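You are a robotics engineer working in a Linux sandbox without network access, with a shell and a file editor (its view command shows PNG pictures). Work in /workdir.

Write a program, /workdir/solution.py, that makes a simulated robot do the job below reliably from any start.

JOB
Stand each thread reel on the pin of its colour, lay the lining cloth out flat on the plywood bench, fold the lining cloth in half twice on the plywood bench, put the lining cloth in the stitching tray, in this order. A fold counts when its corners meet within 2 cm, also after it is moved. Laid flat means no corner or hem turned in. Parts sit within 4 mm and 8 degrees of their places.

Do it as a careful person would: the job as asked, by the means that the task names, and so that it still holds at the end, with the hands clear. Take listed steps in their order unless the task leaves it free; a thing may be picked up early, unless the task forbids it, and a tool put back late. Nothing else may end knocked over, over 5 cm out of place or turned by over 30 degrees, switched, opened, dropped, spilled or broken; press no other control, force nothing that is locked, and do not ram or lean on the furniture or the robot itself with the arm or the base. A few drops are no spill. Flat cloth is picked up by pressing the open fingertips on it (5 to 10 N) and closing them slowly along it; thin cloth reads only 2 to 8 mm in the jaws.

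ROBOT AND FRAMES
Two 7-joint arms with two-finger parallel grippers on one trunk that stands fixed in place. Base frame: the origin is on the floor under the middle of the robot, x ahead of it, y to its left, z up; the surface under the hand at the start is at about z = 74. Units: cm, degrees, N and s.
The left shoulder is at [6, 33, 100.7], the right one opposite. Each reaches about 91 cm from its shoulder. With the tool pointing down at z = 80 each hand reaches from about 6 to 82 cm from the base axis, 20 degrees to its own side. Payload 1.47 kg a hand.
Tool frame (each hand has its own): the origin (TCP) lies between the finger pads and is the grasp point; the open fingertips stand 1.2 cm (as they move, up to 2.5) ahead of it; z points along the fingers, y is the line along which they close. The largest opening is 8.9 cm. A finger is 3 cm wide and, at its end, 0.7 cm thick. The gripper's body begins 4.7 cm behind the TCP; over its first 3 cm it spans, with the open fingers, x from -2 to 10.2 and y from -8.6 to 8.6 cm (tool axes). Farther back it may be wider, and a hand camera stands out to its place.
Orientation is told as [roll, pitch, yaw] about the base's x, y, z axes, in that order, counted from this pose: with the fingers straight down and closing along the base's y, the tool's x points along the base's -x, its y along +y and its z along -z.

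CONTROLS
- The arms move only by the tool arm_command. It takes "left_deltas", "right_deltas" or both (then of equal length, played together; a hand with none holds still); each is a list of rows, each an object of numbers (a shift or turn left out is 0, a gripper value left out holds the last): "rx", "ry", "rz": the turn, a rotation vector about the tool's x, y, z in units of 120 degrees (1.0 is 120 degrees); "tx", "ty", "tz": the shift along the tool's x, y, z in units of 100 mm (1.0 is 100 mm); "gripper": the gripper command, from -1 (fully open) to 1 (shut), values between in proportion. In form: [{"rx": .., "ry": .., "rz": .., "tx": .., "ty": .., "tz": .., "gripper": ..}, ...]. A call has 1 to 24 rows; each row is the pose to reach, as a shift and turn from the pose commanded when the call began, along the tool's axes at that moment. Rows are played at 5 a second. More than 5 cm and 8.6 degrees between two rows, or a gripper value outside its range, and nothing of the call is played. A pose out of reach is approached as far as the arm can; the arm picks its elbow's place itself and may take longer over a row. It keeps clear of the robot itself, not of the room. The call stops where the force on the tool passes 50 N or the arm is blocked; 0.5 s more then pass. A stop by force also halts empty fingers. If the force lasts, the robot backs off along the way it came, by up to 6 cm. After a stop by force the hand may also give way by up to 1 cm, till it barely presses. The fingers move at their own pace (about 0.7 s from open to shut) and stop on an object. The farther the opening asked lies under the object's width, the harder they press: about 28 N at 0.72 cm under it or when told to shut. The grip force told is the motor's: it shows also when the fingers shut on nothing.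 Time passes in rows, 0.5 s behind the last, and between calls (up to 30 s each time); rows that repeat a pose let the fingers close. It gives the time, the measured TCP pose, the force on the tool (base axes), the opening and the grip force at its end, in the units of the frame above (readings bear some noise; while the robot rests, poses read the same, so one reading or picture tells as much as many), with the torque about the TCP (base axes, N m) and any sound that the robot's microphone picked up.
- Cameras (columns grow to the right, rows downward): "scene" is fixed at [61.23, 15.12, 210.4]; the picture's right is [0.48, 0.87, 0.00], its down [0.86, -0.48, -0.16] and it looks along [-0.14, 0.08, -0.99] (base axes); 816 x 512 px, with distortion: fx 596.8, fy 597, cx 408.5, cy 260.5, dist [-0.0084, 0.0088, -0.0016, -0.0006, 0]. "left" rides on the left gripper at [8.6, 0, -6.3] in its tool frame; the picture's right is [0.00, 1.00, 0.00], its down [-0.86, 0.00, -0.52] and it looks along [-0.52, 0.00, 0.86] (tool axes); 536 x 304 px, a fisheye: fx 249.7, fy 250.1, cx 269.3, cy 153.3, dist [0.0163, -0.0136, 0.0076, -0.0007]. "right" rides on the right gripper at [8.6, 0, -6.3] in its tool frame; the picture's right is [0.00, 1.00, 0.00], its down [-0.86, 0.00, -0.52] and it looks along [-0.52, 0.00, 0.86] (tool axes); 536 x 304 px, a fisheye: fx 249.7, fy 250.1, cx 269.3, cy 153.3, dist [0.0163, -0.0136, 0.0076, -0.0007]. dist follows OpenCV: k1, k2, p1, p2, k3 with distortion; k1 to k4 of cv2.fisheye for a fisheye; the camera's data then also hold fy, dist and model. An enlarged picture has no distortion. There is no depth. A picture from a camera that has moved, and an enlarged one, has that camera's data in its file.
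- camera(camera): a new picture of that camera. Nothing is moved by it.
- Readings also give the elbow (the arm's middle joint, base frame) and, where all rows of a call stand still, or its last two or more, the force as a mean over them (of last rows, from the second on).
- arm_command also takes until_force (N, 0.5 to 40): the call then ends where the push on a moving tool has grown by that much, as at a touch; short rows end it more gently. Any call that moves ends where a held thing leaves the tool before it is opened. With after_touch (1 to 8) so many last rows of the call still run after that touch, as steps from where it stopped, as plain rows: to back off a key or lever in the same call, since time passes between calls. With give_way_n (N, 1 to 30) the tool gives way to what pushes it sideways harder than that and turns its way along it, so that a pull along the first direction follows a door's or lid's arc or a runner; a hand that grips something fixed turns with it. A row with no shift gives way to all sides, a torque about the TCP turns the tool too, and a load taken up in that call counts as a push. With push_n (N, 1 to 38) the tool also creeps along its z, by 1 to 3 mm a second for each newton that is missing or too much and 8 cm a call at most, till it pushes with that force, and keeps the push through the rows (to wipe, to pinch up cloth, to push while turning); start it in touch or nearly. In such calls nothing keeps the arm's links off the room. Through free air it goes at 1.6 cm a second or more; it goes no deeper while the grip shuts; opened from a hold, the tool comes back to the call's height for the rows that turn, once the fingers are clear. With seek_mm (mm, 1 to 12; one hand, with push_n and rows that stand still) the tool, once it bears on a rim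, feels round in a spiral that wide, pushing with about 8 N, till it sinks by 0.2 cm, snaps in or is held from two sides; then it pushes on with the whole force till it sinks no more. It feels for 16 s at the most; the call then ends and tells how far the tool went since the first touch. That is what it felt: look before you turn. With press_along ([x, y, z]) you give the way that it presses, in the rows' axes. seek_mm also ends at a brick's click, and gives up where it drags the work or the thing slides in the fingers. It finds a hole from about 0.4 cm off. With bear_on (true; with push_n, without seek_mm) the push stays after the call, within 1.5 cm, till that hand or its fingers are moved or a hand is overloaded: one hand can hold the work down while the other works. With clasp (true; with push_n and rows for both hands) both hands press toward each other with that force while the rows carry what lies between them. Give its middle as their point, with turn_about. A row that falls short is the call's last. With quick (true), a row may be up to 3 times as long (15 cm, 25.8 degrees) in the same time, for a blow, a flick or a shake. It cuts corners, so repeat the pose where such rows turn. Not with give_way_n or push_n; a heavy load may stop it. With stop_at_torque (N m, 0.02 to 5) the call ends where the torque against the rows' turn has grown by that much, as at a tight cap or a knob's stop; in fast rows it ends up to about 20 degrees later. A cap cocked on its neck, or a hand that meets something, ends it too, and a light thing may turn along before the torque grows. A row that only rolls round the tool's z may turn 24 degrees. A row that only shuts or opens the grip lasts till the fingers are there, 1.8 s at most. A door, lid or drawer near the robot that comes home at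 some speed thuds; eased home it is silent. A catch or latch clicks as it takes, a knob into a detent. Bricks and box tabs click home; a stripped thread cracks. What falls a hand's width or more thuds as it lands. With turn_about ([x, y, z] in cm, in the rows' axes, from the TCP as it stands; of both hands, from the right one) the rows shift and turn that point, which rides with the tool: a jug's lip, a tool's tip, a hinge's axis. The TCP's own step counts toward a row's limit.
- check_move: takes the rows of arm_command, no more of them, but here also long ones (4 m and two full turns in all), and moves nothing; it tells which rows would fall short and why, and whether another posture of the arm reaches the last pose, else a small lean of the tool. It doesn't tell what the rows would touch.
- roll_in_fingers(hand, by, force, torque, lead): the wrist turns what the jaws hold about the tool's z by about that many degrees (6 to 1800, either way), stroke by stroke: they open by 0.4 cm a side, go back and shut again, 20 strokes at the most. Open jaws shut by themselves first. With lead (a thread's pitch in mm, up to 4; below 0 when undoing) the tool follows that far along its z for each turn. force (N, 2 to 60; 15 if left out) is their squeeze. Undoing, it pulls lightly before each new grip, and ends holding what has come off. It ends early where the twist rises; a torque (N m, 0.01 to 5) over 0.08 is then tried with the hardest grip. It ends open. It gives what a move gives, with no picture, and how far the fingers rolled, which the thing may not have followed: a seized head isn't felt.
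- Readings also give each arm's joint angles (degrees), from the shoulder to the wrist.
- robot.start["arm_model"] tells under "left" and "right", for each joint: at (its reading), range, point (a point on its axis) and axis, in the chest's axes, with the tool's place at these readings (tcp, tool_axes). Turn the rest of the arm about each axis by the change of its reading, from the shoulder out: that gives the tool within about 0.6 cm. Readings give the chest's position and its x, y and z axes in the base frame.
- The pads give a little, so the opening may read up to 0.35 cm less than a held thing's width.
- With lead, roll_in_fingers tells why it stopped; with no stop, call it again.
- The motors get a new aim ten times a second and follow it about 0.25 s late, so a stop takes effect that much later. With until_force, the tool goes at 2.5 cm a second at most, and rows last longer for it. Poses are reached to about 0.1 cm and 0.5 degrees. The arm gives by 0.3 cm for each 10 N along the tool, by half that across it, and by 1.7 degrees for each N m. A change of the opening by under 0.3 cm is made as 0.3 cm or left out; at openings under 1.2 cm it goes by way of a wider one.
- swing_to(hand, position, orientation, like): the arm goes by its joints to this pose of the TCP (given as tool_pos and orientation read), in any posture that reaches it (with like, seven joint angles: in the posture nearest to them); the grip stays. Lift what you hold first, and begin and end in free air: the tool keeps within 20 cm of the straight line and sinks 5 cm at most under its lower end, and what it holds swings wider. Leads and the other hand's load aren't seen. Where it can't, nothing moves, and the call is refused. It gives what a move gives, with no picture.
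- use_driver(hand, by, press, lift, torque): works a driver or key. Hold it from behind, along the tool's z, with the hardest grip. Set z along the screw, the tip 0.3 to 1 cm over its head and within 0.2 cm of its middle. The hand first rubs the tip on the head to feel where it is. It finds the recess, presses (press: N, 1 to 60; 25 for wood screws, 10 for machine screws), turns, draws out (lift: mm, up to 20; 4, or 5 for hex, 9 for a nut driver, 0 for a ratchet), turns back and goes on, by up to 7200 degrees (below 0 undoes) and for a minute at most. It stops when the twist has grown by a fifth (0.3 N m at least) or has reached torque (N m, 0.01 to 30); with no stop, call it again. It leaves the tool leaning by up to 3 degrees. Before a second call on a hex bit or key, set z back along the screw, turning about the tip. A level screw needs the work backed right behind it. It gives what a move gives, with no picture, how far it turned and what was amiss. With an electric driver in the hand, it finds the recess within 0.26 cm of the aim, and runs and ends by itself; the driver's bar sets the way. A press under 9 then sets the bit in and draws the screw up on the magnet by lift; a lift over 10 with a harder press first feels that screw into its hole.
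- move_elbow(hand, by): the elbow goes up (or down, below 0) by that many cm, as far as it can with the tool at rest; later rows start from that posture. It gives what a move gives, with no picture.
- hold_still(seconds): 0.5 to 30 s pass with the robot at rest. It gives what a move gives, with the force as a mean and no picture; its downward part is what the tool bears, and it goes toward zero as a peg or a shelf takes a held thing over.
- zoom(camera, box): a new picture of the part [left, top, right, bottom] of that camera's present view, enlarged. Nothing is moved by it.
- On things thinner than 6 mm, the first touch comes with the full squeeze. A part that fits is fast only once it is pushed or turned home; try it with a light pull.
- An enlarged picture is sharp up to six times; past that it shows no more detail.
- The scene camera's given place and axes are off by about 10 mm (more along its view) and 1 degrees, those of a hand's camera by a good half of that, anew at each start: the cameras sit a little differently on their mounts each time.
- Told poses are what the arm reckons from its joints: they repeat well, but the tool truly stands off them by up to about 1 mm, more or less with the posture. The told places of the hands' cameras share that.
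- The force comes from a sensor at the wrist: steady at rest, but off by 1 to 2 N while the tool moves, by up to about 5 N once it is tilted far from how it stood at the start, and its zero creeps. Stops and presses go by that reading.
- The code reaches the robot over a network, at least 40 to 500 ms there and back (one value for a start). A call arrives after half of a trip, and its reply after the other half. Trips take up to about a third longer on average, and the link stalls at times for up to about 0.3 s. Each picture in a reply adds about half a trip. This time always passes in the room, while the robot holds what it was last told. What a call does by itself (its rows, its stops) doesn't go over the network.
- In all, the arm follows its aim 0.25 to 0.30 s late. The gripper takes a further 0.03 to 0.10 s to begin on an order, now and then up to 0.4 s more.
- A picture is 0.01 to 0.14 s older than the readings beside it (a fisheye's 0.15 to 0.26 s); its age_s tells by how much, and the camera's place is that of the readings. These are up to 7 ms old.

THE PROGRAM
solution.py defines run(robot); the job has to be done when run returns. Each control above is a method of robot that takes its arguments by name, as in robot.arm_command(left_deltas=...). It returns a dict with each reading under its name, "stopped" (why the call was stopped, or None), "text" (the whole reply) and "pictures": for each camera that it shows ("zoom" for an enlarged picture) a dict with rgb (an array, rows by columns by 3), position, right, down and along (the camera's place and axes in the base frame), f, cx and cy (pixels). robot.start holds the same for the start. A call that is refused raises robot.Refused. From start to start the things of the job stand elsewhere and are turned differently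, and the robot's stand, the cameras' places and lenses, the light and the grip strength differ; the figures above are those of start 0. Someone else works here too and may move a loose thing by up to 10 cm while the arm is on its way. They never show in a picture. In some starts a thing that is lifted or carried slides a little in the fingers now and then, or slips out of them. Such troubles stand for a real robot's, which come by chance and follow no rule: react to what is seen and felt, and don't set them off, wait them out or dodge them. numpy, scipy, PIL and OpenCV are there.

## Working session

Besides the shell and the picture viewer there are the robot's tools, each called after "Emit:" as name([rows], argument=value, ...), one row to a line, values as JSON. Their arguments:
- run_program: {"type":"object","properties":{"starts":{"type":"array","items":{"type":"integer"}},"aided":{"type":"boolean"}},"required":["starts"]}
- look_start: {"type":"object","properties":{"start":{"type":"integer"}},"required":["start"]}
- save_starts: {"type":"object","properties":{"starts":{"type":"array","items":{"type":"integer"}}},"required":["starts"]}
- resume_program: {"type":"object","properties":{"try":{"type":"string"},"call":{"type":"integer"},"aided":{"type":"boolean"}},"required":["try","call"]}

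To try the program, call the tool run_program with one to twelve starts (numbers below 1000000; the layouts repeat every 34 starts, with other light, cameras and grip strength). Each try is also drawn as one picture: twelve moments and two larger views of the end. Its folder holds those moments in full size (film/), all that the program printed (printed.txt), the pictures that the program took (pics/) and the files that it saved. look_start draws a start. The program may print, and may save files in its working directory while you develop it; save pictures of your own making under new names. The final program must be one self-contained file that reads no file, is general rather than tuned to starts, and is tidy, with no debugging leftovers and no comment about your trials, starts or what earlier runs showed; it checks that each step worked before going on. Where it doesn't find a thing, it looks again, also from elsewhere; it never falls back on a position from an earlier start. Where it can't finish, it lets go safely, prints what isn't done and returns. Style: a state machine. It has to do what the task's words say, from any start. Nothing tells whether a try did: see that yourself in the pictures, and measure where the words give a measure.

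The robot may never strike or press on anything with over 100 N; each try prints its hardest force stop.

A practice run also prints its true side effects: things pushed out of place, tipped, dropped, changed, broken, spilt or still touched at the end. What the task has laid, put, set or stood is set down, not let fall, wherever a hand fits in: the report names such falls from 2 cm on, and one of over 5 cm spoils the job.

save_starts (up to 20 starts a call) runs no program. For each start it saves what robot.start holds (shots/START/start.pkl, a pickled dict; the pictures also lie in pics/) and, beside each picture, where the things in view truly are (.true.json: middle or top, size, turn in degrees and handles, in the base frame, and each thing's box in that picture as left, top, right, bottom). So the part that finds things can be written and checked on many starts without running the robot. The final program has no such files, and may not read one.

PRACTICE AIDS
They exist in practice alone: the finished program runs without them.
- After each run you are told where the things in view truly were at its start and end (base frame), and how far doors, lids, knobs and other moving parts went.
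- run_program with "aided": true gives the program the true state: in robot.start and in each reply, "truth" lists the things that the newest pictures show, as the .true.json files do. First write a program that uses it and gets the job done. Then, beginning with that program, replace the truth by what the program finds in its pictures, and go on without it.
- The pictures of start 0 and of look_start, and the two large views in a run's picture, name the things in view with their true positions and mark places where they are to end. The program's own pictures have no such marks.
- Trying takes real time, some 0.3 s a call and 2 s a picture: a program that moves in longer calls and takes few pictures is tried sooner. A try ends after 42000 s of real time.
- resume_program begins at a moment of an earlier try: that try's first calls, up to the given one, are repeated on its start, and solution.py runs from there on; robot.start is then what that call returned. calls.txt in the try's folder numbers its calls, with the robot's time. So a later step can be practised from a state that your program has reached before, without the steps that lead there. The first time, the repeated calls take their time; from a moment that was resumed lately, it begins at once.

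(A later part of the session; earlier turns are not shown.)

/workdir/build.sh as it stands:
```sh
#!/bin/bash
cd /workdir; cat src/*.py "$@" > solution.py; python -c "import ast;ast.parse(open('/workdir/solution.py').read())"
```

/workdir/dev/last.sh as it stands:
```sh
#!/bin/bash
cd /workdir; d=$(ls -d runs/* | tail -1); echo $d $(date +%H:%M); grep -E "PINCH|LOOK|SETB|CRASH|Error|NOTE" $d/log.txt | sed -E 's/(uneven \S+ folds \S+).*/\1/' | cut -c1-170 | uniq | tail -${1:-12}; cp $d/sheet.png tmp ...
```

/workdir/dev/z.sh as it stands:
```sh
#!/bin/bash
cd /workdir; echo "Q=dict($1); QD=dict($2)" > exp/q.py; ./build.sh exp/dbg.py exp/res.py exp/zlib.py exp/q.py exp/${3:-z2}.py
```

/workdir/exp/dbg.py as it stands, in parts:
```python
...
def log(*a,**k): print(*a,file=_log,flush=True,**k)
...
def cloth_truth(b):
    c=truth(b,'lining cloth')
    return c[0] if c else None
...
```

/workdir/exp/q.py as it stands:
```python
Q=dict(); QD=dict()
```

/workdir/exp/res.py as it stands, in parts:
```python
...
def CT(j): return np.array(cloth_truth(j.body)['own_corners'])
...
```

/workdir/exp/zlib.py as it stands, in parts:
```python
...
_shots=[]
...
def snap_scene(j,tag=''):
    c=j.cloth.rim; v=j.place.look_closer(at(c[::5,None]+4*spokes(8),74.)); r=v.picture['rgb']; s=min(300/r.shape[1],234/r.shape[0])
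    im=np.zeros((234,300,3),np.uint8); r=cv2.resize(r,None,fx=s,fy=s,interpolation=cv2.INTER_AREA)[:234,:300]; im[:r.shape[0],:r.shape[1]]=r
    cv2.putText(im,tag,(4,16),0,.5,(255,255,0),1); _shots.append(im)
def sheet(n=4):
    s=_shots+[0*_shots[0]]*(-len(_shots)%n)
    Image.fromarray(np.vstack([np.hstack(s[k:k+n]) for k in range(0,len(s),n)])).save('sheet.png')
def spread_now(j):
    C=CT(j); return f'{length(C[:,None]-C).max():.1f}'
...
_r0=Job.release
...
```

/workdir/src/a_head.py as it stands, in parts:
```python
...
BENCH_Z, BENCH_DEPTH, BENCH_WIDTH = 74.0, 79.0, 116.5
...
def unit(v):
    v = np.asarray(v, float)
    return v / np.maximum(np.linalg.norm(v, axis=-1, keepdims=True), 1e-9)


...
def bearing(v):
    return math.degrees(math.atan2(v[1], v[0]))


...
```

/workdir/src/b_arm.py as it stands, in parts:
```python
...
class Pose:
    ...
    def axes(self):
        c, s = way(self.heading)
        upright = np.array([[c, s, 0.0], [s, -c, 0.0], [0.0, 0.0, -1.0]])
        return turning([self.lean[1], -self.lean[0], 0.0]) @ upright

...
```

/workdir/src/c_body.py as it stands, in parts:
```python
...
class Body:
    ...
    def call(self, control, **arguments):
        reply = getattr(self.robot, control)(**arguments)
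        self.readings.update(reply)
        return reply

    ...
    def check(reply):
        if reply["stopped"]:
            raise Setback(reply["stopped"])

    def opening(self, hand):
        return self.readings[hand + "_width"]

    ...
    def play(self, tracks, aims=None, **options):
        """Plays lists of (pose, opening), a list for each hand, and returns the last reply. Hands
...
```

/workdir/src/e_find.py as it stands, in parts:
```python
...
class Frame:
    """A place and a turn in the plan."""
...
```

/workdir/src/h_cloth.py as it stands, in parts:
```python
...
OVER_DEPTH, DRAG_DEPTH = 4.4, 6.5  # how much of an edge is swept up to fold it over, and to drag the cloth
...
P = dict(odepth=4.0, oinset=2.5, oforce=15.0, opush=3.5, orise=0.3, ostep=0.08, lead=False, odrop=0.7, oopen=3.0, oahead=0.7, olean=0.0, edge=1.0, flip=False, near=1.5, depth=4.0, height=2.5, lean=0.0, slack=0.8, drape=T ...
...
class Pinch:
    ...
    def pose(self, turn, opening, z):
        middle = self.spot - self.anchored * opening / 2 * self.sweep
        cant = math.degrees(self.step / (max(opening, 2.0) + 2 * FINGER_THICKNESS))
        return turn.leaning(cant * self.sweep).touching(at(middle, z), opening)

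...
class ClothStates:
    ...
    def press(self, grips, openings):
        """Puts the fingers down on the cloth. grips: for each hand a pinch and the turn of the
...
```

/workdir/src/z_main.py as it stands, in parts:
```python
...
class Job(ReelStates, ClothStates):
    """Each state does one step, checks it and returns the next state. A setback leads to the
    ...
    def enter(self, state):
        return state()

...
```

View /workdir/tmp/a.png

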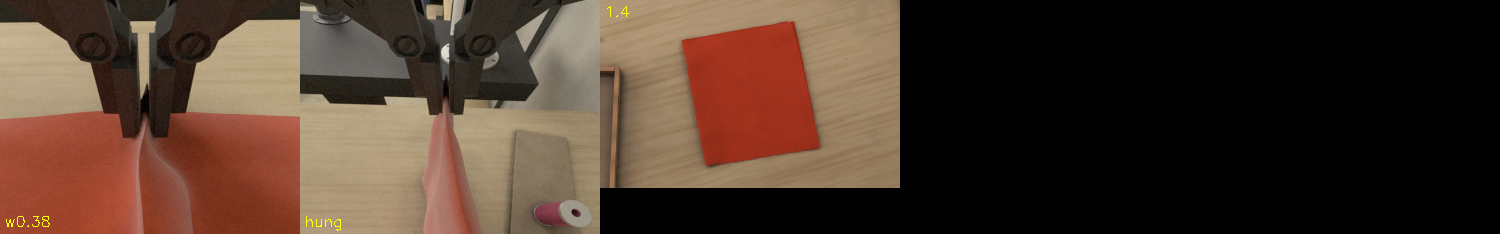

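```bash
cd /workdir; tail -8 runs/053_start54/calls.txt | cut -c1-150; cat > exp/z11.py <<'E'
def zsnap2(j,hand,tag='',box=[148,110,388,297]):
    r=j.body.call('zoom',camera=hand,box=box)['pictures']['zoom']['rgb']
    im=cv2.resize(r,(300,234),interpolation=cv2.INTER_AREA)[::-1,::-1]; im=np.ascontiguousarray(np.clip(255*(im/255.)**.7,0,255).astype(np.uint8)); cv2.putText(im,tag,(4,226),0,.5,(255,255,0),1); _shots.append(im)
K=dict(depth=6.5,w1=0.,zup=.5,tail=(0.,0.,0.),rate=.7)
def rel(j,tag):
    C=CT(j)[:,:2]; u=unit(np.array(cloth_truth(j.body)['centre'][:2])-C.mean(0)); R=(C-C.mean(0))
    log('NOTE',tag,'S',spread_now(j),(R@Frame(np.zeros(2),bearing(u)-45).axes.T).round(1).tolist(),CT(j)[:,2],C.mean(0).round(1))
def pinch2(j,grips):
    b=j.body; aims,heights=j.press(grips,{h:p.opening for h,(p,_) in grips.items()}); tr={}
    for h,(p,t) in grips.items():
        S=[(w,heights[h]) for w in np.linspace(p.opening,K['w1'],1+round((p.opening-K['w1'])/K['rate']))]+[(w,BENCH_Z+K['zup']) for w in K['tail']]
        tr[h]=[(p.pose(t,w,z),w) for w,z in S]
    j.holding=dict(grips); b.check(b.play(tr,aims)); rel(j,f'w{b.opening(h)}'); zsnap2(j,h,f'w{b.opening(h)}')
def _r2(self,down,opened,opening):
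    rel(self,'down'); zsnap2(self,next(iter(down)),'down'); _r0(self,down,opened,opening)
def experiment(name,j):
    global DRAG_DEPTH
    K.update(Q); P.update({k:v for k,v in Q.items() if k in P and k!='depth'}); DRAG_DEPTH=K['depth']; j.folds=2; j.crease=np.array([0.,-1.]); n=j.enter(j.look_at_cloth); rel(j,'start')
    Job.pinch=pinch2; Job.release=_r2
    j.enter(n); j.enter(j.look_at_cloth); rel(j,'D'); snap_scene(j,spread_now(j)); sheet(3)
E
dev/z.sh "depth=4.5,oforce=12.,w1=2.5,tail=(1.6,.8,0.,0.)" "" z11
```

```text
233 527.2 s arm_command
234 529.2 s arm_command
235 532.1 s arm_command
236 535.2 s swing_to
237 538.4 s swing_to
238 538.5 s camera
239 538.7 s zoom
240 538.8 s zoom
```

Emit:
resume_program(try="053_start54", call=238, aided=true)

```text
start 54: the program ran to its end; ended at 575 s after 25 calls; force stops 0; side effects: none; picture: runs/054_start54/film.png
truly, at the start (base frame, cm): stitching tray middle [53.5, -31.5, 76.7], turned -107.0 degrees; thread reel middle [48.2, 25.4, 76.8], turned 66.0 degrees; thread reel middle [65.4, 40.9, 76.8], turned 28.0 degrees; thread reel middle [46.1, 39.0, 77.7], turned -103.0 degrees; thread reel middle [52.1, 37.6, 77.7], turned -103.0 degrees; thread reel middle [55.7, 26.3, 76.8], turned 60.0 degrees; lining cloth middle [50.4, 6.6, 76.1], its own corners [[56.4, 12.8, 74.1], [61.0, 2.3, 74.1], [47.2, -4.9, 74.1], [38.3, 17.3, 74.1]], 28% lying open; plywood bench top [64.5, 0.7, 74.0], turned -90.0 degrees; stitching tray top [50.1, -30.4, 74.5], turned -107.0 degrees; reel board middle [46.1, 39.0, 74.4], turned -103.0 degrees
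truly, at the end (base frame, cm): stitching tray middle [53.5, -31.5, 76.7], turned -107.0 degrees; thread reel middle [55.7, 44.8, 76.8], turned 81.0 degrees; thread reel middle [65.4, 40.9, 76.8], turned 28.0 degrees; thread reel middle [46.1, 39.0, 77.7], turned -103.0 degrees; thread reel middle [52.1, 37.6, 77.7], turned -103.0 degrees; thread reel middle [51.9, 49.4, 76.8], turned 87.0 degrees; lining cloth middle [56.2, -29.3, 75.2], its own corners [[42.6, -30.6, 74.7], [42.9, -30.3, 74.7], [43.1, -31.5, 74.7], [42.8, -30.9, 74.9]], 25% lying open; plywood bench top [64.5, 0.7, 74.0], turned -90.0 degrees; stitching tray top [50.1, -30.4, 74.5], turned -107.0 degrees; reel board middle [46.1, 39.0, 74.4], turned -103.0 degrees
```

```bash
cd /workdir; dev/last.sh 20; grep -E "SHARE|MOMENT" $(ls -d runs/* | tail -1)/log.txt
```

```text
runs/054_start54 04:14
  LOOK #3 area 426 sides [21.8  18.88 22.22 19.39] uneven 0.3 folds 2
NOTE start S 1.4 [[-0.5, -0.0], [-0.4, 0.5], [0.7, -0.4], [0.2, -0.1]] [74.2 74.1 74.1 74.3] [39.4 17. ]
NOTE w0.61 S 1.3 [[-0.5, -0.0], [-0.4, 0.5], [0.6, -0.4], [0.2, -0.1]] [74.2 74.1 74.1 74.3] [39.4 16.9]
NOTE down S 1.2 [[-0.3, 0.0], [-0.3, 0.4], [0.6, -0.4], [-0.0, -0.0]] [74.7 74.7 74.7 74.9] [ 42.8 -30.8]
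  LOOK #20 area 400 sides [19.45 22.24 17.3  21.13] uneven 0.8 folds 3
NOTE D S 1.2 [[-0.3, 0.0], [-0.3, 0.4], [0.6, -0.4], [0.0, -0.1]] [74.7 74.7 74.7 74.9] [ 42.8 -30.8]
MOMENT 035_60:223 539.7
  SHARE [49.  1.] F4 1.00
  SHARE [49.  1.] F8 0.76
```

View /workdir/tmp/a.png

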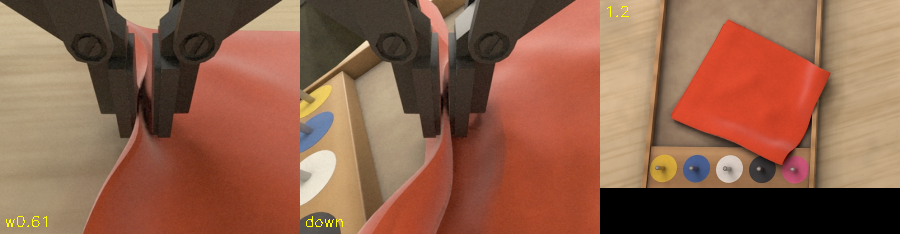

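```bash
cd /workdir; sed -n 252,283p src/h_cloth.py; cat dev/seq.py; python dev/seq.py 035 | cut -c1-420
```

```text
        middle = self.cloth.rim.mean(0)
        chords = {hand: points.get(OTHER[hand], middle) - points[hand] for hand in tips}
        width = np.clip(length(chords["left"]) - 5.0, 17.0, 30.0) if len(tips) == 2 else 0.0
        options = {}
        for hand, tip in tips.items():
            toward = 1 if (tip.ways[0] - tip.ways[1]) @ chords[hand] > 0 else -1
            along = tip.ways[toward < 0]
            swing = wrap(-90 * SIDE[hand] - bearing(chords[hand])) + wrap(bearing(chords[hand]) - bearing(along))
            end = hang + [0.0, SIDE[hand] * width / 2]
            turned = width / 2 * unit(unit(-chords[hand]) + [0.0, SIDE[hand]])
            midway = (np.mean(list(points.values()), 0) + hang) / 2 + turned

            def onward(pinch, turn, arm=self.body.arm[hand], swing=swing * (width > 0), midway=midway, end=end):
                for lean in (0.0, 25.0):
                    yield lean / 5, [turn.touching(at(pinch.spot, BENCH_Z + 9.0)),
                                     arm.reaching(at(midway, 102.0), turn.heading + swing / 2, lean * way(arm.outward(midway))),
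                                     arm.reaching(at(end, 122.0), turn.heading + swing, lean * way(arm.outward(end)))]

            inward = toward * across(along)
            pinches = [Pinch(tip.point + (CORNER_INSET + skew / 40) * along + P["depth"] * inward, way(skew) @ [inward, along], P["depth"] + 1.5, anchored=True)
                       for skew in (0.0, 40.0)]
            options[hand] = self.pinch_options(hand, pinches, -np.add(*tip.ways), onward)
        return self.cloth_routes(options)

    def lift_choices(self):
        """Yields lists of ways to take the cloth, the best first: by two tips, or else by one."""
        cloth = self.cloth
        pairs = [pair for pair in itertools.combinations(cloth.tips, 2) if length(pair[0].point - pair[1].point) > 17]
        pairs.sort(key=lambda pair: -cloth.worth(*pair) * (P["near"] if max(tip.point[0] for tip in pair) < cloth.rim[:, 0].mean() else 1.0))
        stuck = self.tries["stuck"] % 4 if cloth.area < 0.8 * CLOTH_AREA else 0
        for pair in pairs[stuck // 2:8] if stuck < 3 else []:
            yield [dict(zip(HANDS, pair)), dict(zip(HANDS, pair[::-1]))]
import sys,re,glob
for d in sorted(glob.glob(f'/workdir/runs/{sys.argv[1]}_start*'),key=lambda d:int(d.split('start')[-1])):
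    o=[];on=0
    for l in open(d+'/log.txt'):
        if l.startswith('STATE begin_cloth') or l.startswith('MOMENT'): on=1
        if not on: continue
        if l.startswith('STATE'):
            n=l.split()[1]
            if n not in('look_at_cloth','begin_cloth'): o.append({'relay_cloth':'R','lift_cloth':'Li','lay_cloth':'La','fold_hanging':'F1','fold_over':'F2','drag_to_tray':'D','draw_back':'B','recover_cloth':'rec'}.get(n,n))
        elif l.startswith('  LOOK'):
            m=re.search(r'#(\d+) area (\d+) .*uneven (\S+) folds (\S+)',l); o.append(f'[#{m[1]} {m[2]} u{m[3]}'+('' if m[4]=='None' else ' f'+m[4])+']')
        elif l.startswith(('SETBACK','CRASH')): o.append('!'+l.strip()[8:40])
    print(d.split('start')[-1],' '.join(o).replace('R Li La','L').replace('Li La','L'))
37 [#42 464 u9.5] L [#59 1493 u2.2] L [#82 1566 u1.2] L [#99 1553 u0.4] B [#112 1620 u0.4 f0] L [#130 1487 u0.5 f0] B [#143 1553 u0.5] L [#161 1454 u1.6] B [#174 1560 u0.3] L [#191 1557 u1.2] B [#204 1627 u0.3 f0] F1 [#221 819 u0.4 f1] F2 [#233 387 u0.8 f2] D [#247 323 u2.6] L [#271 796 u0.6] L [#290 528 u4.5] L [#308 969 u3.6] L [#325 1580 u1.5] B [#337 1587 u1.4] L [#355 1593 u1.3] B [#368 1608 u0.8 f0] F1
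41 [#57 426 u8.1] L [#75 1494 u4.5] L [#94 1604 u0.7 f0] L [#111 1516 u2.0 f0] B [#122 1611 u0.7 f0] L [#139 1573 u1.7 f0] B [#152 1610 u0.9 f0] L [#170 1615 u0.5 f0] L [#188 1504 u1.3 f0] B [#199 1623 u0.8 f0] L [#216 1555 u1.2 f0] B [#227 1612 u1.3] L [#245 1605 u1.2] L [#263 1418 u0.9] L [#282 1599 u1.3] L [#300 1474 u1.1] B [#313 1608 u1.4] L [#330 791 u4.5] L [#348 754 u7.8] L [#366 1248 u2.3] B [#377 1515 u2.5]
42 [#45 377 u7.7] L [#63 1100 u6.1] L [#82 1281 u0.7] B [#93 1440 u2.0] L [#110 1448 u0.7] B [#121 1605 u0.5 f0] L [#138 1502 u1.3 f0] B [#149 1609 u0.9] L [#166 1445 u0.5] B [#178 1603 u0.5 f0] F1 [#195 818 u0.3 f1] F2 [#207 519 u11.1] L [#224 401 u13.5] L [#241 673 u12.8] L [#259 838 u4.7] L [#277 1319 u2.1] B L [#296 1541 u2.6] L [#315 1586 u1.8] L [#332 1516 u0.9] B [#345 1605 u0.7 f0] F1 [#361 815 u1.6 f1] F2 [#
44 [#43 427 u8.9] L [#60 1535 u1.9] L [#79 1586 u0.5 f0] L [#96 1481 u0.4 f0] B [#109 1546 u0.5] L [#127 1446 u1.7] B [#139 1550 u0.4] L [#157 1508 u1.8] B [#169 1623 u0.4 f0] L [#187 1488 u0.3 f0] B [#199 1551 u0.3] L [#217 1488 u0.3] B [#229 1549 u0.4] L [#247 1456 u1.5] B [#259 1552 u0.3] L [#277 1493 u0.3] B [#289 1553 u0.3] L [#307 1450 u1.3] B [#319 1552 u0.4] L [#337 1443 u1.6] B [#349 1560 u0.3] L [#367 1492 
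46 [#46 431 u7.7] L [#63 1432 u2.3] L [#82 1613 u0.4 f0] L [#99 1528 u1.7 f0] B [#112 1624 u0.3 f0] L [#129 1552 u0.5 f0] B [#142 1618 u0.4 f0] L [#159 1556 u0.4 f0] B [#172 1621 u0.4 f0] L [#189 1490 u0.3 f0] B [#201 1538 u0.7] L [#218 1442 u0.5] B [#230 1550 u0.4] L [#247 1436 u0.4] B [#259 1555 u0.3] L [#276 1574 u1.0] B [#289 1622 u0.2 f0] F1 [#305 819 u0.3 f1] F2 [#317 389 u0.6 f2] D [#332 381 u0.5 f3]
47 [#43 431 u8.8] L [#60 1495 u0.9] L [#80 1515 u1.1] B [#93 1563 u1.0] L [#112 1579 u2.8] L [#131 534 u8.0] L [#145 702 u6.3] L [#163 1293 u0.8] B [#176 1412 u0.5] L [#193 1348 u0.6] B [#206 1417 u0.4] L [#223 1300 u0.6] B [#236 1422 u0.3] L [#253 1342 u0.7] B [#266 1406 u0.5] L [#283 1298 u0.6] B [#296 1409 u0.4] L [#313 1316 u1.2] B [#326 1403 u0.5] L [#343 1330 u0.7] B [#356 1400 u0.6] L [#373 1290 u0.8] B [#386 
54 [#46 428 u8.8] L [#63 1511 u3.2] L [#82 1608 u0.6 f0] L [#99 1496 u0.3 f0] B [#111 1566 u0.4] L [#128 1508 u0.3] B [#140 1640 u0.3 f0] L [#157 1533 u0.9 f0] B [#169 1635 u0.2 f0] L [#186 1577 u0.3 f0] B [#199 1642 u0.2 f0] F1 [#214 824 u0.3 f1] F2 [#226 403 u0.6 f2] D [#240 400 u0.5 f3]
57 [#44 354 u6.2] L [#61 1426 u4.1] L [#80 1552 u1.9] B [#91 1596 u0.6 f0] L [#109 1537 u0.8 f0] B [#121 1608 u0.5 f0] L [#141 1602 u1.8] L !there is no way to lay the linin rec La !there is no way to lay the linin rec La !there is no way to lay the linin rec [#158 406 u0.7] Li !the lining cloth is not in the f rec [#177 413 u1.7] Li !the lining cloth is not in the f rec [#192 428 u1.8] Li !stopped in row 3 (right ha
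60 [#63 432 u8.5] L [#82 1596 u0.7 f0] L [#100 1494 u0.3 f0] B [#113 1629 u0.4 f0] L [#131 1561 u0.4 f0] B [#144 1633 u0.5 f0] L [#162 1565 u0.4 f0] B [#175 1630 u0.4 f0] L [#193 1563 u0.3 f0] B [#206 1638 u0.3 f0] F1 [#223 823 u0.3 f1] F2 [#235 396 u0.8 f2] D [#250 385 u1.0 f3]
65 [#78 420 u6.8] L [#95 1278 u4.2] L [#116 1276 u2.0] L [#138 1361 u0.4] B [#149 1602 u0.5 f0] L [#167 1457 u0.4 f0] B [#178 1624 u0.2 f0] L [#200 1310 u0.7 f0] B [#211 1618 u0.9 f0] L [#229 1491 u0.6 f0] B [#240 1612 u0.8 f0] F1 [#256 810 u0.6 f1] F2 [#268 414 u0.2 f2] D [#282 364 u0.5 f3]
77 [#34 414 u9.5] L [#52 932 u9.5] L [#69 1530 u1.2] L [#86 1450 u1.0] B [#97 1602 u0.6 f0] L [#115 1534 u0.8 f0] B [#126 1616 u0.6 f0] L [#143 1457 u0.8 f0] B [#154 1617 u0.6 f0] L [#171 1476 u0.8 f0] B [#182 1624 u0.7 f0] F1 [#197 810 u0.5 f1] F2 [#209 415 u0.3 f2] D [#223 399 u0.4 f3]
93 [#34 433 u7.5] L [#51 1346 u4.9] L [#70 1535 u0.6] B [#81 1609 u0.6 f0] L [#98 1544 u0.7 f0] B [#109 1624 u0.5 f0] L [#127 1546 u0.5 f0] B [#138 1623 u0.5 f0] L [#155 1546 u0.7 f0] B [#166 1621 u0.6 f0] F1 [#182 819 u0.7 f1] F2 [#194 415 u0.3 f2] D [#208 406 u0.9 f3]
```

```bash
cd /workdir; cat src/f_world.py
```

```text
# ---------------------------------------------------------------- the workplace

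HAND_CAMERA, HAND_CAMERA_AIM = np.array([8.6, 0.0, -6.3]), unit([-0.42, 0.0, 0.91])
TRAVEL_Z = 91.0


class Workplace:
    """What is known of the bench and the things on it, and the ways to look at them."""

    def __init__(self, body):
        self.body = body
        pictures = body.robot.start["pictures"]
        self.cameras = {name: Camera(name, pictures[name]) for name in ("scene", *HANDS)}
        self.first_views = [self.view(name, pictures[name]) for name in self.cameras]
        self.corner = find_bench(self.first_views)
        self.doubt = 2.0
        self.tray = self.board = None
        self.standing, self.seated, self.heap = {}, set(), []
        self.parkings = {}

    @property
    def bounds(self):
        return self.corner, self.corner + [BENCH_DEPTH, BENCH_WIDTH]

    def pin(self, colour):
        return self.tray.place(PINS[COLOURS.index(colour)])

    def seat(self, colour):
        """Where the top of a reel is on its pin."""
        return at(self.pin(colour), SEATED_TOP_Z)

    def reel_tops(self, but=None):
        tops = {**self.standing, **{colour: self.seat(colour) for colour in self.seated}}
        return [top for colour, top in tops.items() if colour != but]

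    def ground(self, xy):
        """The height of what a reel stands on at a place."""
        if (np.abs(self.tray.local(xy)) < TRAY_HALF).all():
            return DISC_Z if self.tray.local(xy)[1] > PIN_ROW - 3.4 else TRAY_FLOOR_Z
        on_board = self.board and (np.abs(self.board.local(xy)) < BOARD_HALF).all()
        return BENCH_Z + BOARD_THICKNESS if on_board else BENCH_Z

    def furniture(self):
        """The walls along the bench's left and far edges, the shelf on struts over its far right
        corner, the robot's own stand and all that is behind it."""
        (_, right), (far, left) = self.bounds
        return [block((50.0, left + 50.3), (200.0, 50.0), rounding=self.doubt),
                block((far + 50.0, 0.0), (50.0, 200.0), rounding=self.doubt),
                block((far, right), (28.5, 35.0), 130.0, 113.5, rounding=self.doubt),
                *[block((far, right + aside), (out, 1.0), 130.0, low, rounding=self.doubt)
                  for aside in (3.2, 31.7) for out, low in ((8.0, 103.0), (15.0, 107.0), (22.0, 110.5))],
                block((4.0, 0.0), (11.5, 48.0), BENCH_Z + 1.0),
                block((-5.0, 0.0), rounding=3.0),
                block((-67.0, 0.0), (50.0, 200.0))]

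    def blocks(self, but=None):
        """All that the hands must keep off, but for one reel."""
        blocks = self.furniture() + self.heap
        blocks += [block(top, top=top[2], rounding=REEL_RADIUS) for top in self.reel_tops(but)]
        blocks += [block(pin, top=PIN_TOP_Z, rounding=0.3) for pin in self.tray.place(PINS)] + self.board_blocks()
        x, y = np.subtract(TRAY_HALF, 0.5)
        for middle, half in (((x, 0), (0, y)), ((-x, 0), (0, y)), ((0, -y), (x, 0)), ((0, y), (x, 0))):
            blocks.append(block(self.tray.place(middle), half, TRAY_RIM_Z, yaw=self.tray.yaw, rounding=0.5))
        return blocks + [block(self.pin("white"), (x, 3.4), DISC_Z, yaw=self.tray.yaw)]

    def board_blocks(self):
        board = self.board
        return [block(board.centre, BOARD_HALF, BENCH_Z + BOARD_THICKNESS, yaw=board.yaw)] if board else []

    def bare(self, points):
        """How far points of the bench are from its front edge, the tray and the board."""
        blocks = [block(self.tray.centre, TRAY_HALF, yaw=self.tray.yaw, rounding=0.5), *self.board_blocks()]
        return np.minimum(gaps(at(points, BENCH_Z / 2), blocks), points[..., 0] - self.corner[0])

    def in_tray(self, points):
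        return (np.abs(self.tray.local(points) - TRAY_BAY) < np.add(TRAY_BAY_HALF, 0.5)).all()

    def overall(self, height=86.0):
        """The furniture, and a layer over the whole bench that covers whatever may be on it."""
        return self.furniture() + [block(np.mean(self.bounds, 0), (BENCH_DEPTH / 2, BENCH_WIDTH / 2), height)]

    def go(self, route):
        self.body.travel(route, self.overall())

    def view(self, name, picture):
        body = self.body
        arms = [body.arm[h].balls(body.joints(h)[None], body.opening(h)) for h in HANDS]
        return View(self.cameras[name], picture, [ball for middles, radii in arms for ball in zip(middles[0], radii)])

    def look(self, name):
        return self.view(name, self.body.call("camera", camera=name)["pictures"][name])

    def look_closer(self, points):
        """An enlarged picture of the scene that covers some points."""
        whole = self.first_views[0]
        pixels = whole.pixels(points, anywhere=True).reshape(-1, 2)
        low = np.clip(pixels.min(0), 0, whole.size - 60)
        box = [int(v) for v in (*low, *np.clip(pixels.max(0), low + 60, whole.size))]
        return self.view("scene", self.body.call("zoom", camera="scene", box=box)["pictures"]["zoom"])

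    def nearer_hand(self, point):
        return min(HANDS, key=lambda hand: length(point[:2] - self.body.arm[hand].shoulder[:2]))

    def look_at(self, hand, target, turn=0.0, tilt=25.0, distance=28.0):
        """Points a hand's camera at a target, as nearly from the asked side as the arm can."""
        outward = self.body.arm[hand].outward(target)
        options = []
        for t, lean, far in itertools.product(range(-100, 101, 20), (0, 12, 25, 40, 55), (0, 5, 12)):
            pose = Pose.tilted(target, outward + t, lean)
            pose = pose.shifted(-pose.axes @ (HAND_CAMERA + (distance + far) * HAND_CAMERA_AIM))
            behind = max(0.0, self.corner[0] - pose.pos[0])
            options.append((abs(t - turn) + abs(lean - tilt) + 4 * far + 10 * behind, [pose]))
        self.go(self.body.best_route(hand, options, MAX_OPENING, self.overall()))
        return self.look(hand)

    def parking(self, hand):
        """A place on a hand's own side, out of the other's way and the scene camera's view."""
        if (hand, self.doubt) not in self.parkings:
            arm, options = self.body.arm[hand], []
            for facing, reach, z in itertools.product(range(-20, 61, 10), (25, 30, 36), (95, 101)):
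                pos = at(arm.shoulder[:2] + reach * way(SIDE[hand] * facing), z)
                options.append((2 * abs(reach - 30) - z / 3 - facing, [Pose.tilted(pos, SIDE[hand] * (facing - 15))]))
            lane = Grid(self.corner + [2.0, 20.0], self.corner + [50.0, 97.0], 1.5).points(BENCH_Z)

            def price(route):
                middles, radii = arm.balls(route.postures, PINCH_OPENING)
                view = View(self.cameras["scene"], self.first_views[0].picture, zip(middles[0], radii))
                return route.price + 3 * view.hidden(lane).sum()

            routes = self.body.routes(hand, options, MAX_OPENING, self.overall())
            self.parkings[hand, self.doubt] = min(routes, key=lambda route: (route.room < 0, price(route)))
        return self.parkings[hand, self.doubt]

    def park(self, hand):
        route = self.parking(hand)
        if length(self.body.pose(hand).pos - route.keys[0].pos) > 1.0:
            self.go(route)

    def loose_tops(self, view, reach=200.0):
        """The reel tops over the bench in a view but for those at the pins, which a pin on a pale disc may feign."""
        low, high = np.clip(view.position[:2] + [[-reach], [reach]], *self.bounds)
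        pins = self.tray.place(PINS)
        return [(top, colour) for top, colour in find_reel_tops(view, low - 1.0, high + 1.0)
                if length(pins - view.slid(top, DISC_Z)[:2]).min() > DISC_RADIUS
                and length(pins - view.slid(top, SEATED_TOP_Z)[:2]).min() > REEL_RADIUS]

    def calibrate(self, views):
        """Adjusts the cameras and the places of tray and reels till all their lines of sight meet."""
        tops = [(view, top, colour) for view in views for top, colour in self.loose_tops(view)]
        named = [(top, colour) for view, top, colour in tops if colour and length(top - view.position) < 70.0]
        reels = {colour: np.median([top for top, c in named if c == colour], 0) for _, colour in named}
        sightings = []
        for view in views:
            tray = find_tray(view, self.tray.centre - 30.0, self.tray.centre + 30.0)
            seen = {COLOURS.index(colour): disc for colour, disc in (find_discs(view, tray) if tray else {}).items()}
            for k, guess in enumerate(reels.values(), len(PINS)):
                near = min((top for v, top, _ in tops if v is view), key=lambda t: length(t - guess), default=guess + 9)
                if length(near - guess) < (4.5 if view.camera.name == "scene" else 3.0):
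                    seen[k] = near
            if seen:
                sightings.append((view, list(seen), view.pixels(list(seen.values()), anywhere=True)))
        doubts = np.concatenate([camera.doubt for camera in self.cameras.values()])

        def misses(unknowns, heights, height_doubt, tolerance):
            errors, tray, places = np.split(unknowns, [len(doubts), len(doubts) + 3])
            for camera, error in zip(self.cameras.values(), errors.reshape(3, -1)):
                camera.error = error
            self.tray, self.standing = Frame(tray[:2], tray[2]), dict(zip(reels, places.reshape(-1, 3)))
            marks = np.vstack([at(self.tray.place(PINS), DISC_Z), places.reshape(-1, 3)])
            off = np.vstack([view.pixels(marks[seen], anywhere=True) - pixels for view, seen, pixels in sightings]) / 0.5
            off /= np.sqrt(1 + length(off) / tolerance + (length(off) / (3 * tolerance)) ** 2)[:, None]
            return np.concatenate([errors / doubts, (places[2::3] - heights) / height_doubt, off.ravel()])

        unknowns = np.concatenate([0 * doubts, self.tray.centre, [self.tray.yaw], *reels.values()])
        for height_doubt, tolerance in ((0.5, 20.0), (0.03, 3.0)):
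            heights = np.array([self.ground(self.standing.get(c, reels[c])) + REEL_HEIGHT for c in reels])
            unknowns = least_squares(misses, unknowns, args=(heights, height_doubt, tolerance), max_nfev=10).x
            misses(unknowns, heights, height_doubt, tolerance)
            self.board = find_board([v for v in views if v.camera.name != "right"], *self.bounds, self.tray)
        self.corner, self.doubt = find_bench(self.first_views + views[-1:]), 0.0

    def fit_tray(self, middles):
        """Moves the tray so that its pins are under the middles of their colours."""
        if middles:
            own = np.array([PINS[COLOURS.index(colour)] for colour in middles])
            seen = np.array(list(middles.values()))[:, :2]
            yaw = bearing((own[:, 0] - own[:, 0].mean()) @ seen) if len(middles) > 2 else self.tray.yaw
            self.tray = Frame(seen.mean(0) - Frame(np.zeros(2), yaw).place(own.mean(0)), yaw)

    def note_tray(self, view):
        """Brings the tray's place up to date. Returns the free discs and the seated tops that show."""
        def marks(tray):
            tops = find_seated(view, tray)
            discs = {c: middle for c, middle in find_discs(view, tray).items() if c not in self.seated | set(tops)}
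            return len(discs) + len(tops), tray, discs, tops

        found = marks(self.tray)
        if found[0] < 3:
            middle = self.pin("white")
            rough = find_tray(view, middle - 28.0, middle + 28.0, self.seated, self.tray.yaw + np.arange(-60, 61, 2))
            found = max(found, marks(rough or self.tray), key=lambda option: option[0])
        _, self.tray, discs, tops = found
        self.fit_tray({**discs, **tops})
        return discs, tops

    def note_reels(self, view):
        """Brings the places of the standing reels in a hand's view up to date. Returns their colours."""
        seen = set()
        for top, colour in self.loose_tops(view, 26.0):
            z = self.ground(top) + REEL_HEIGHT
            if gaps(at(top, BENCH_Z), self.heap) > 2.0 or top[2] < z + 0.7:
                top = view.slid(top, z)
            lost = set(COLOURS) - self.seated - set(self.standing)
            known = [c for c, old in self.standing.items() if length((top - old)[:2]) < 2.4]
            if known and colour not in lost:
                colour = known[0]
            elif len(lost) == 1 and not colour:
                colour, = lost
            if colour and colour not in self.seated | seen:
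                self.standing = {c: old for c, old in self.standing.items() if c not in known} | {colour: top}
                seen.add(colour)
        return seen

    def note_heap(self, view):
        """Covers the cloth with blocks that grow higher toward its middle."""
        grid = Grid(*self.bounds, 0.5)
        inside = ndimage.distance_transform_edt(largest_patch(cloth_share(view.tones_at(grid.points(76.0))) > 0.5))
        cells = np.argwhere(inside[::7, ::7] > 1) * 7
        self.heap = [block(grid.place(cell), top=min(83.0, 77.5 + 0.6 * inside[tuple(cell)]), rounding=2.0)
                     for cell in cells]

    def cloth_outline(self):
        for hand in HANDS:
            self.park(hand)
        grid = Grid(self.bounds[0] - 4.0, self.bounds[1], 0.5)
        points = grid.points(BENCH_Z)
        scene = self.look("scene")
        self.note_tray(scene)
        points = points[largest_patch(cloth_share(scene.tones_at(points)) > 0.5)]
        if not len(points):
            raise Setback("the lining cloth is not to be seen")
        view = self.look_closer(points[::5, None] + at(4.0 * spokes(8), 0.0))
        return Outline(view, points.min(0) - 4.0, points.max(0) + 4.0, self.ground(points.mean(0)) + CLOTH_THICKNESS)
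```

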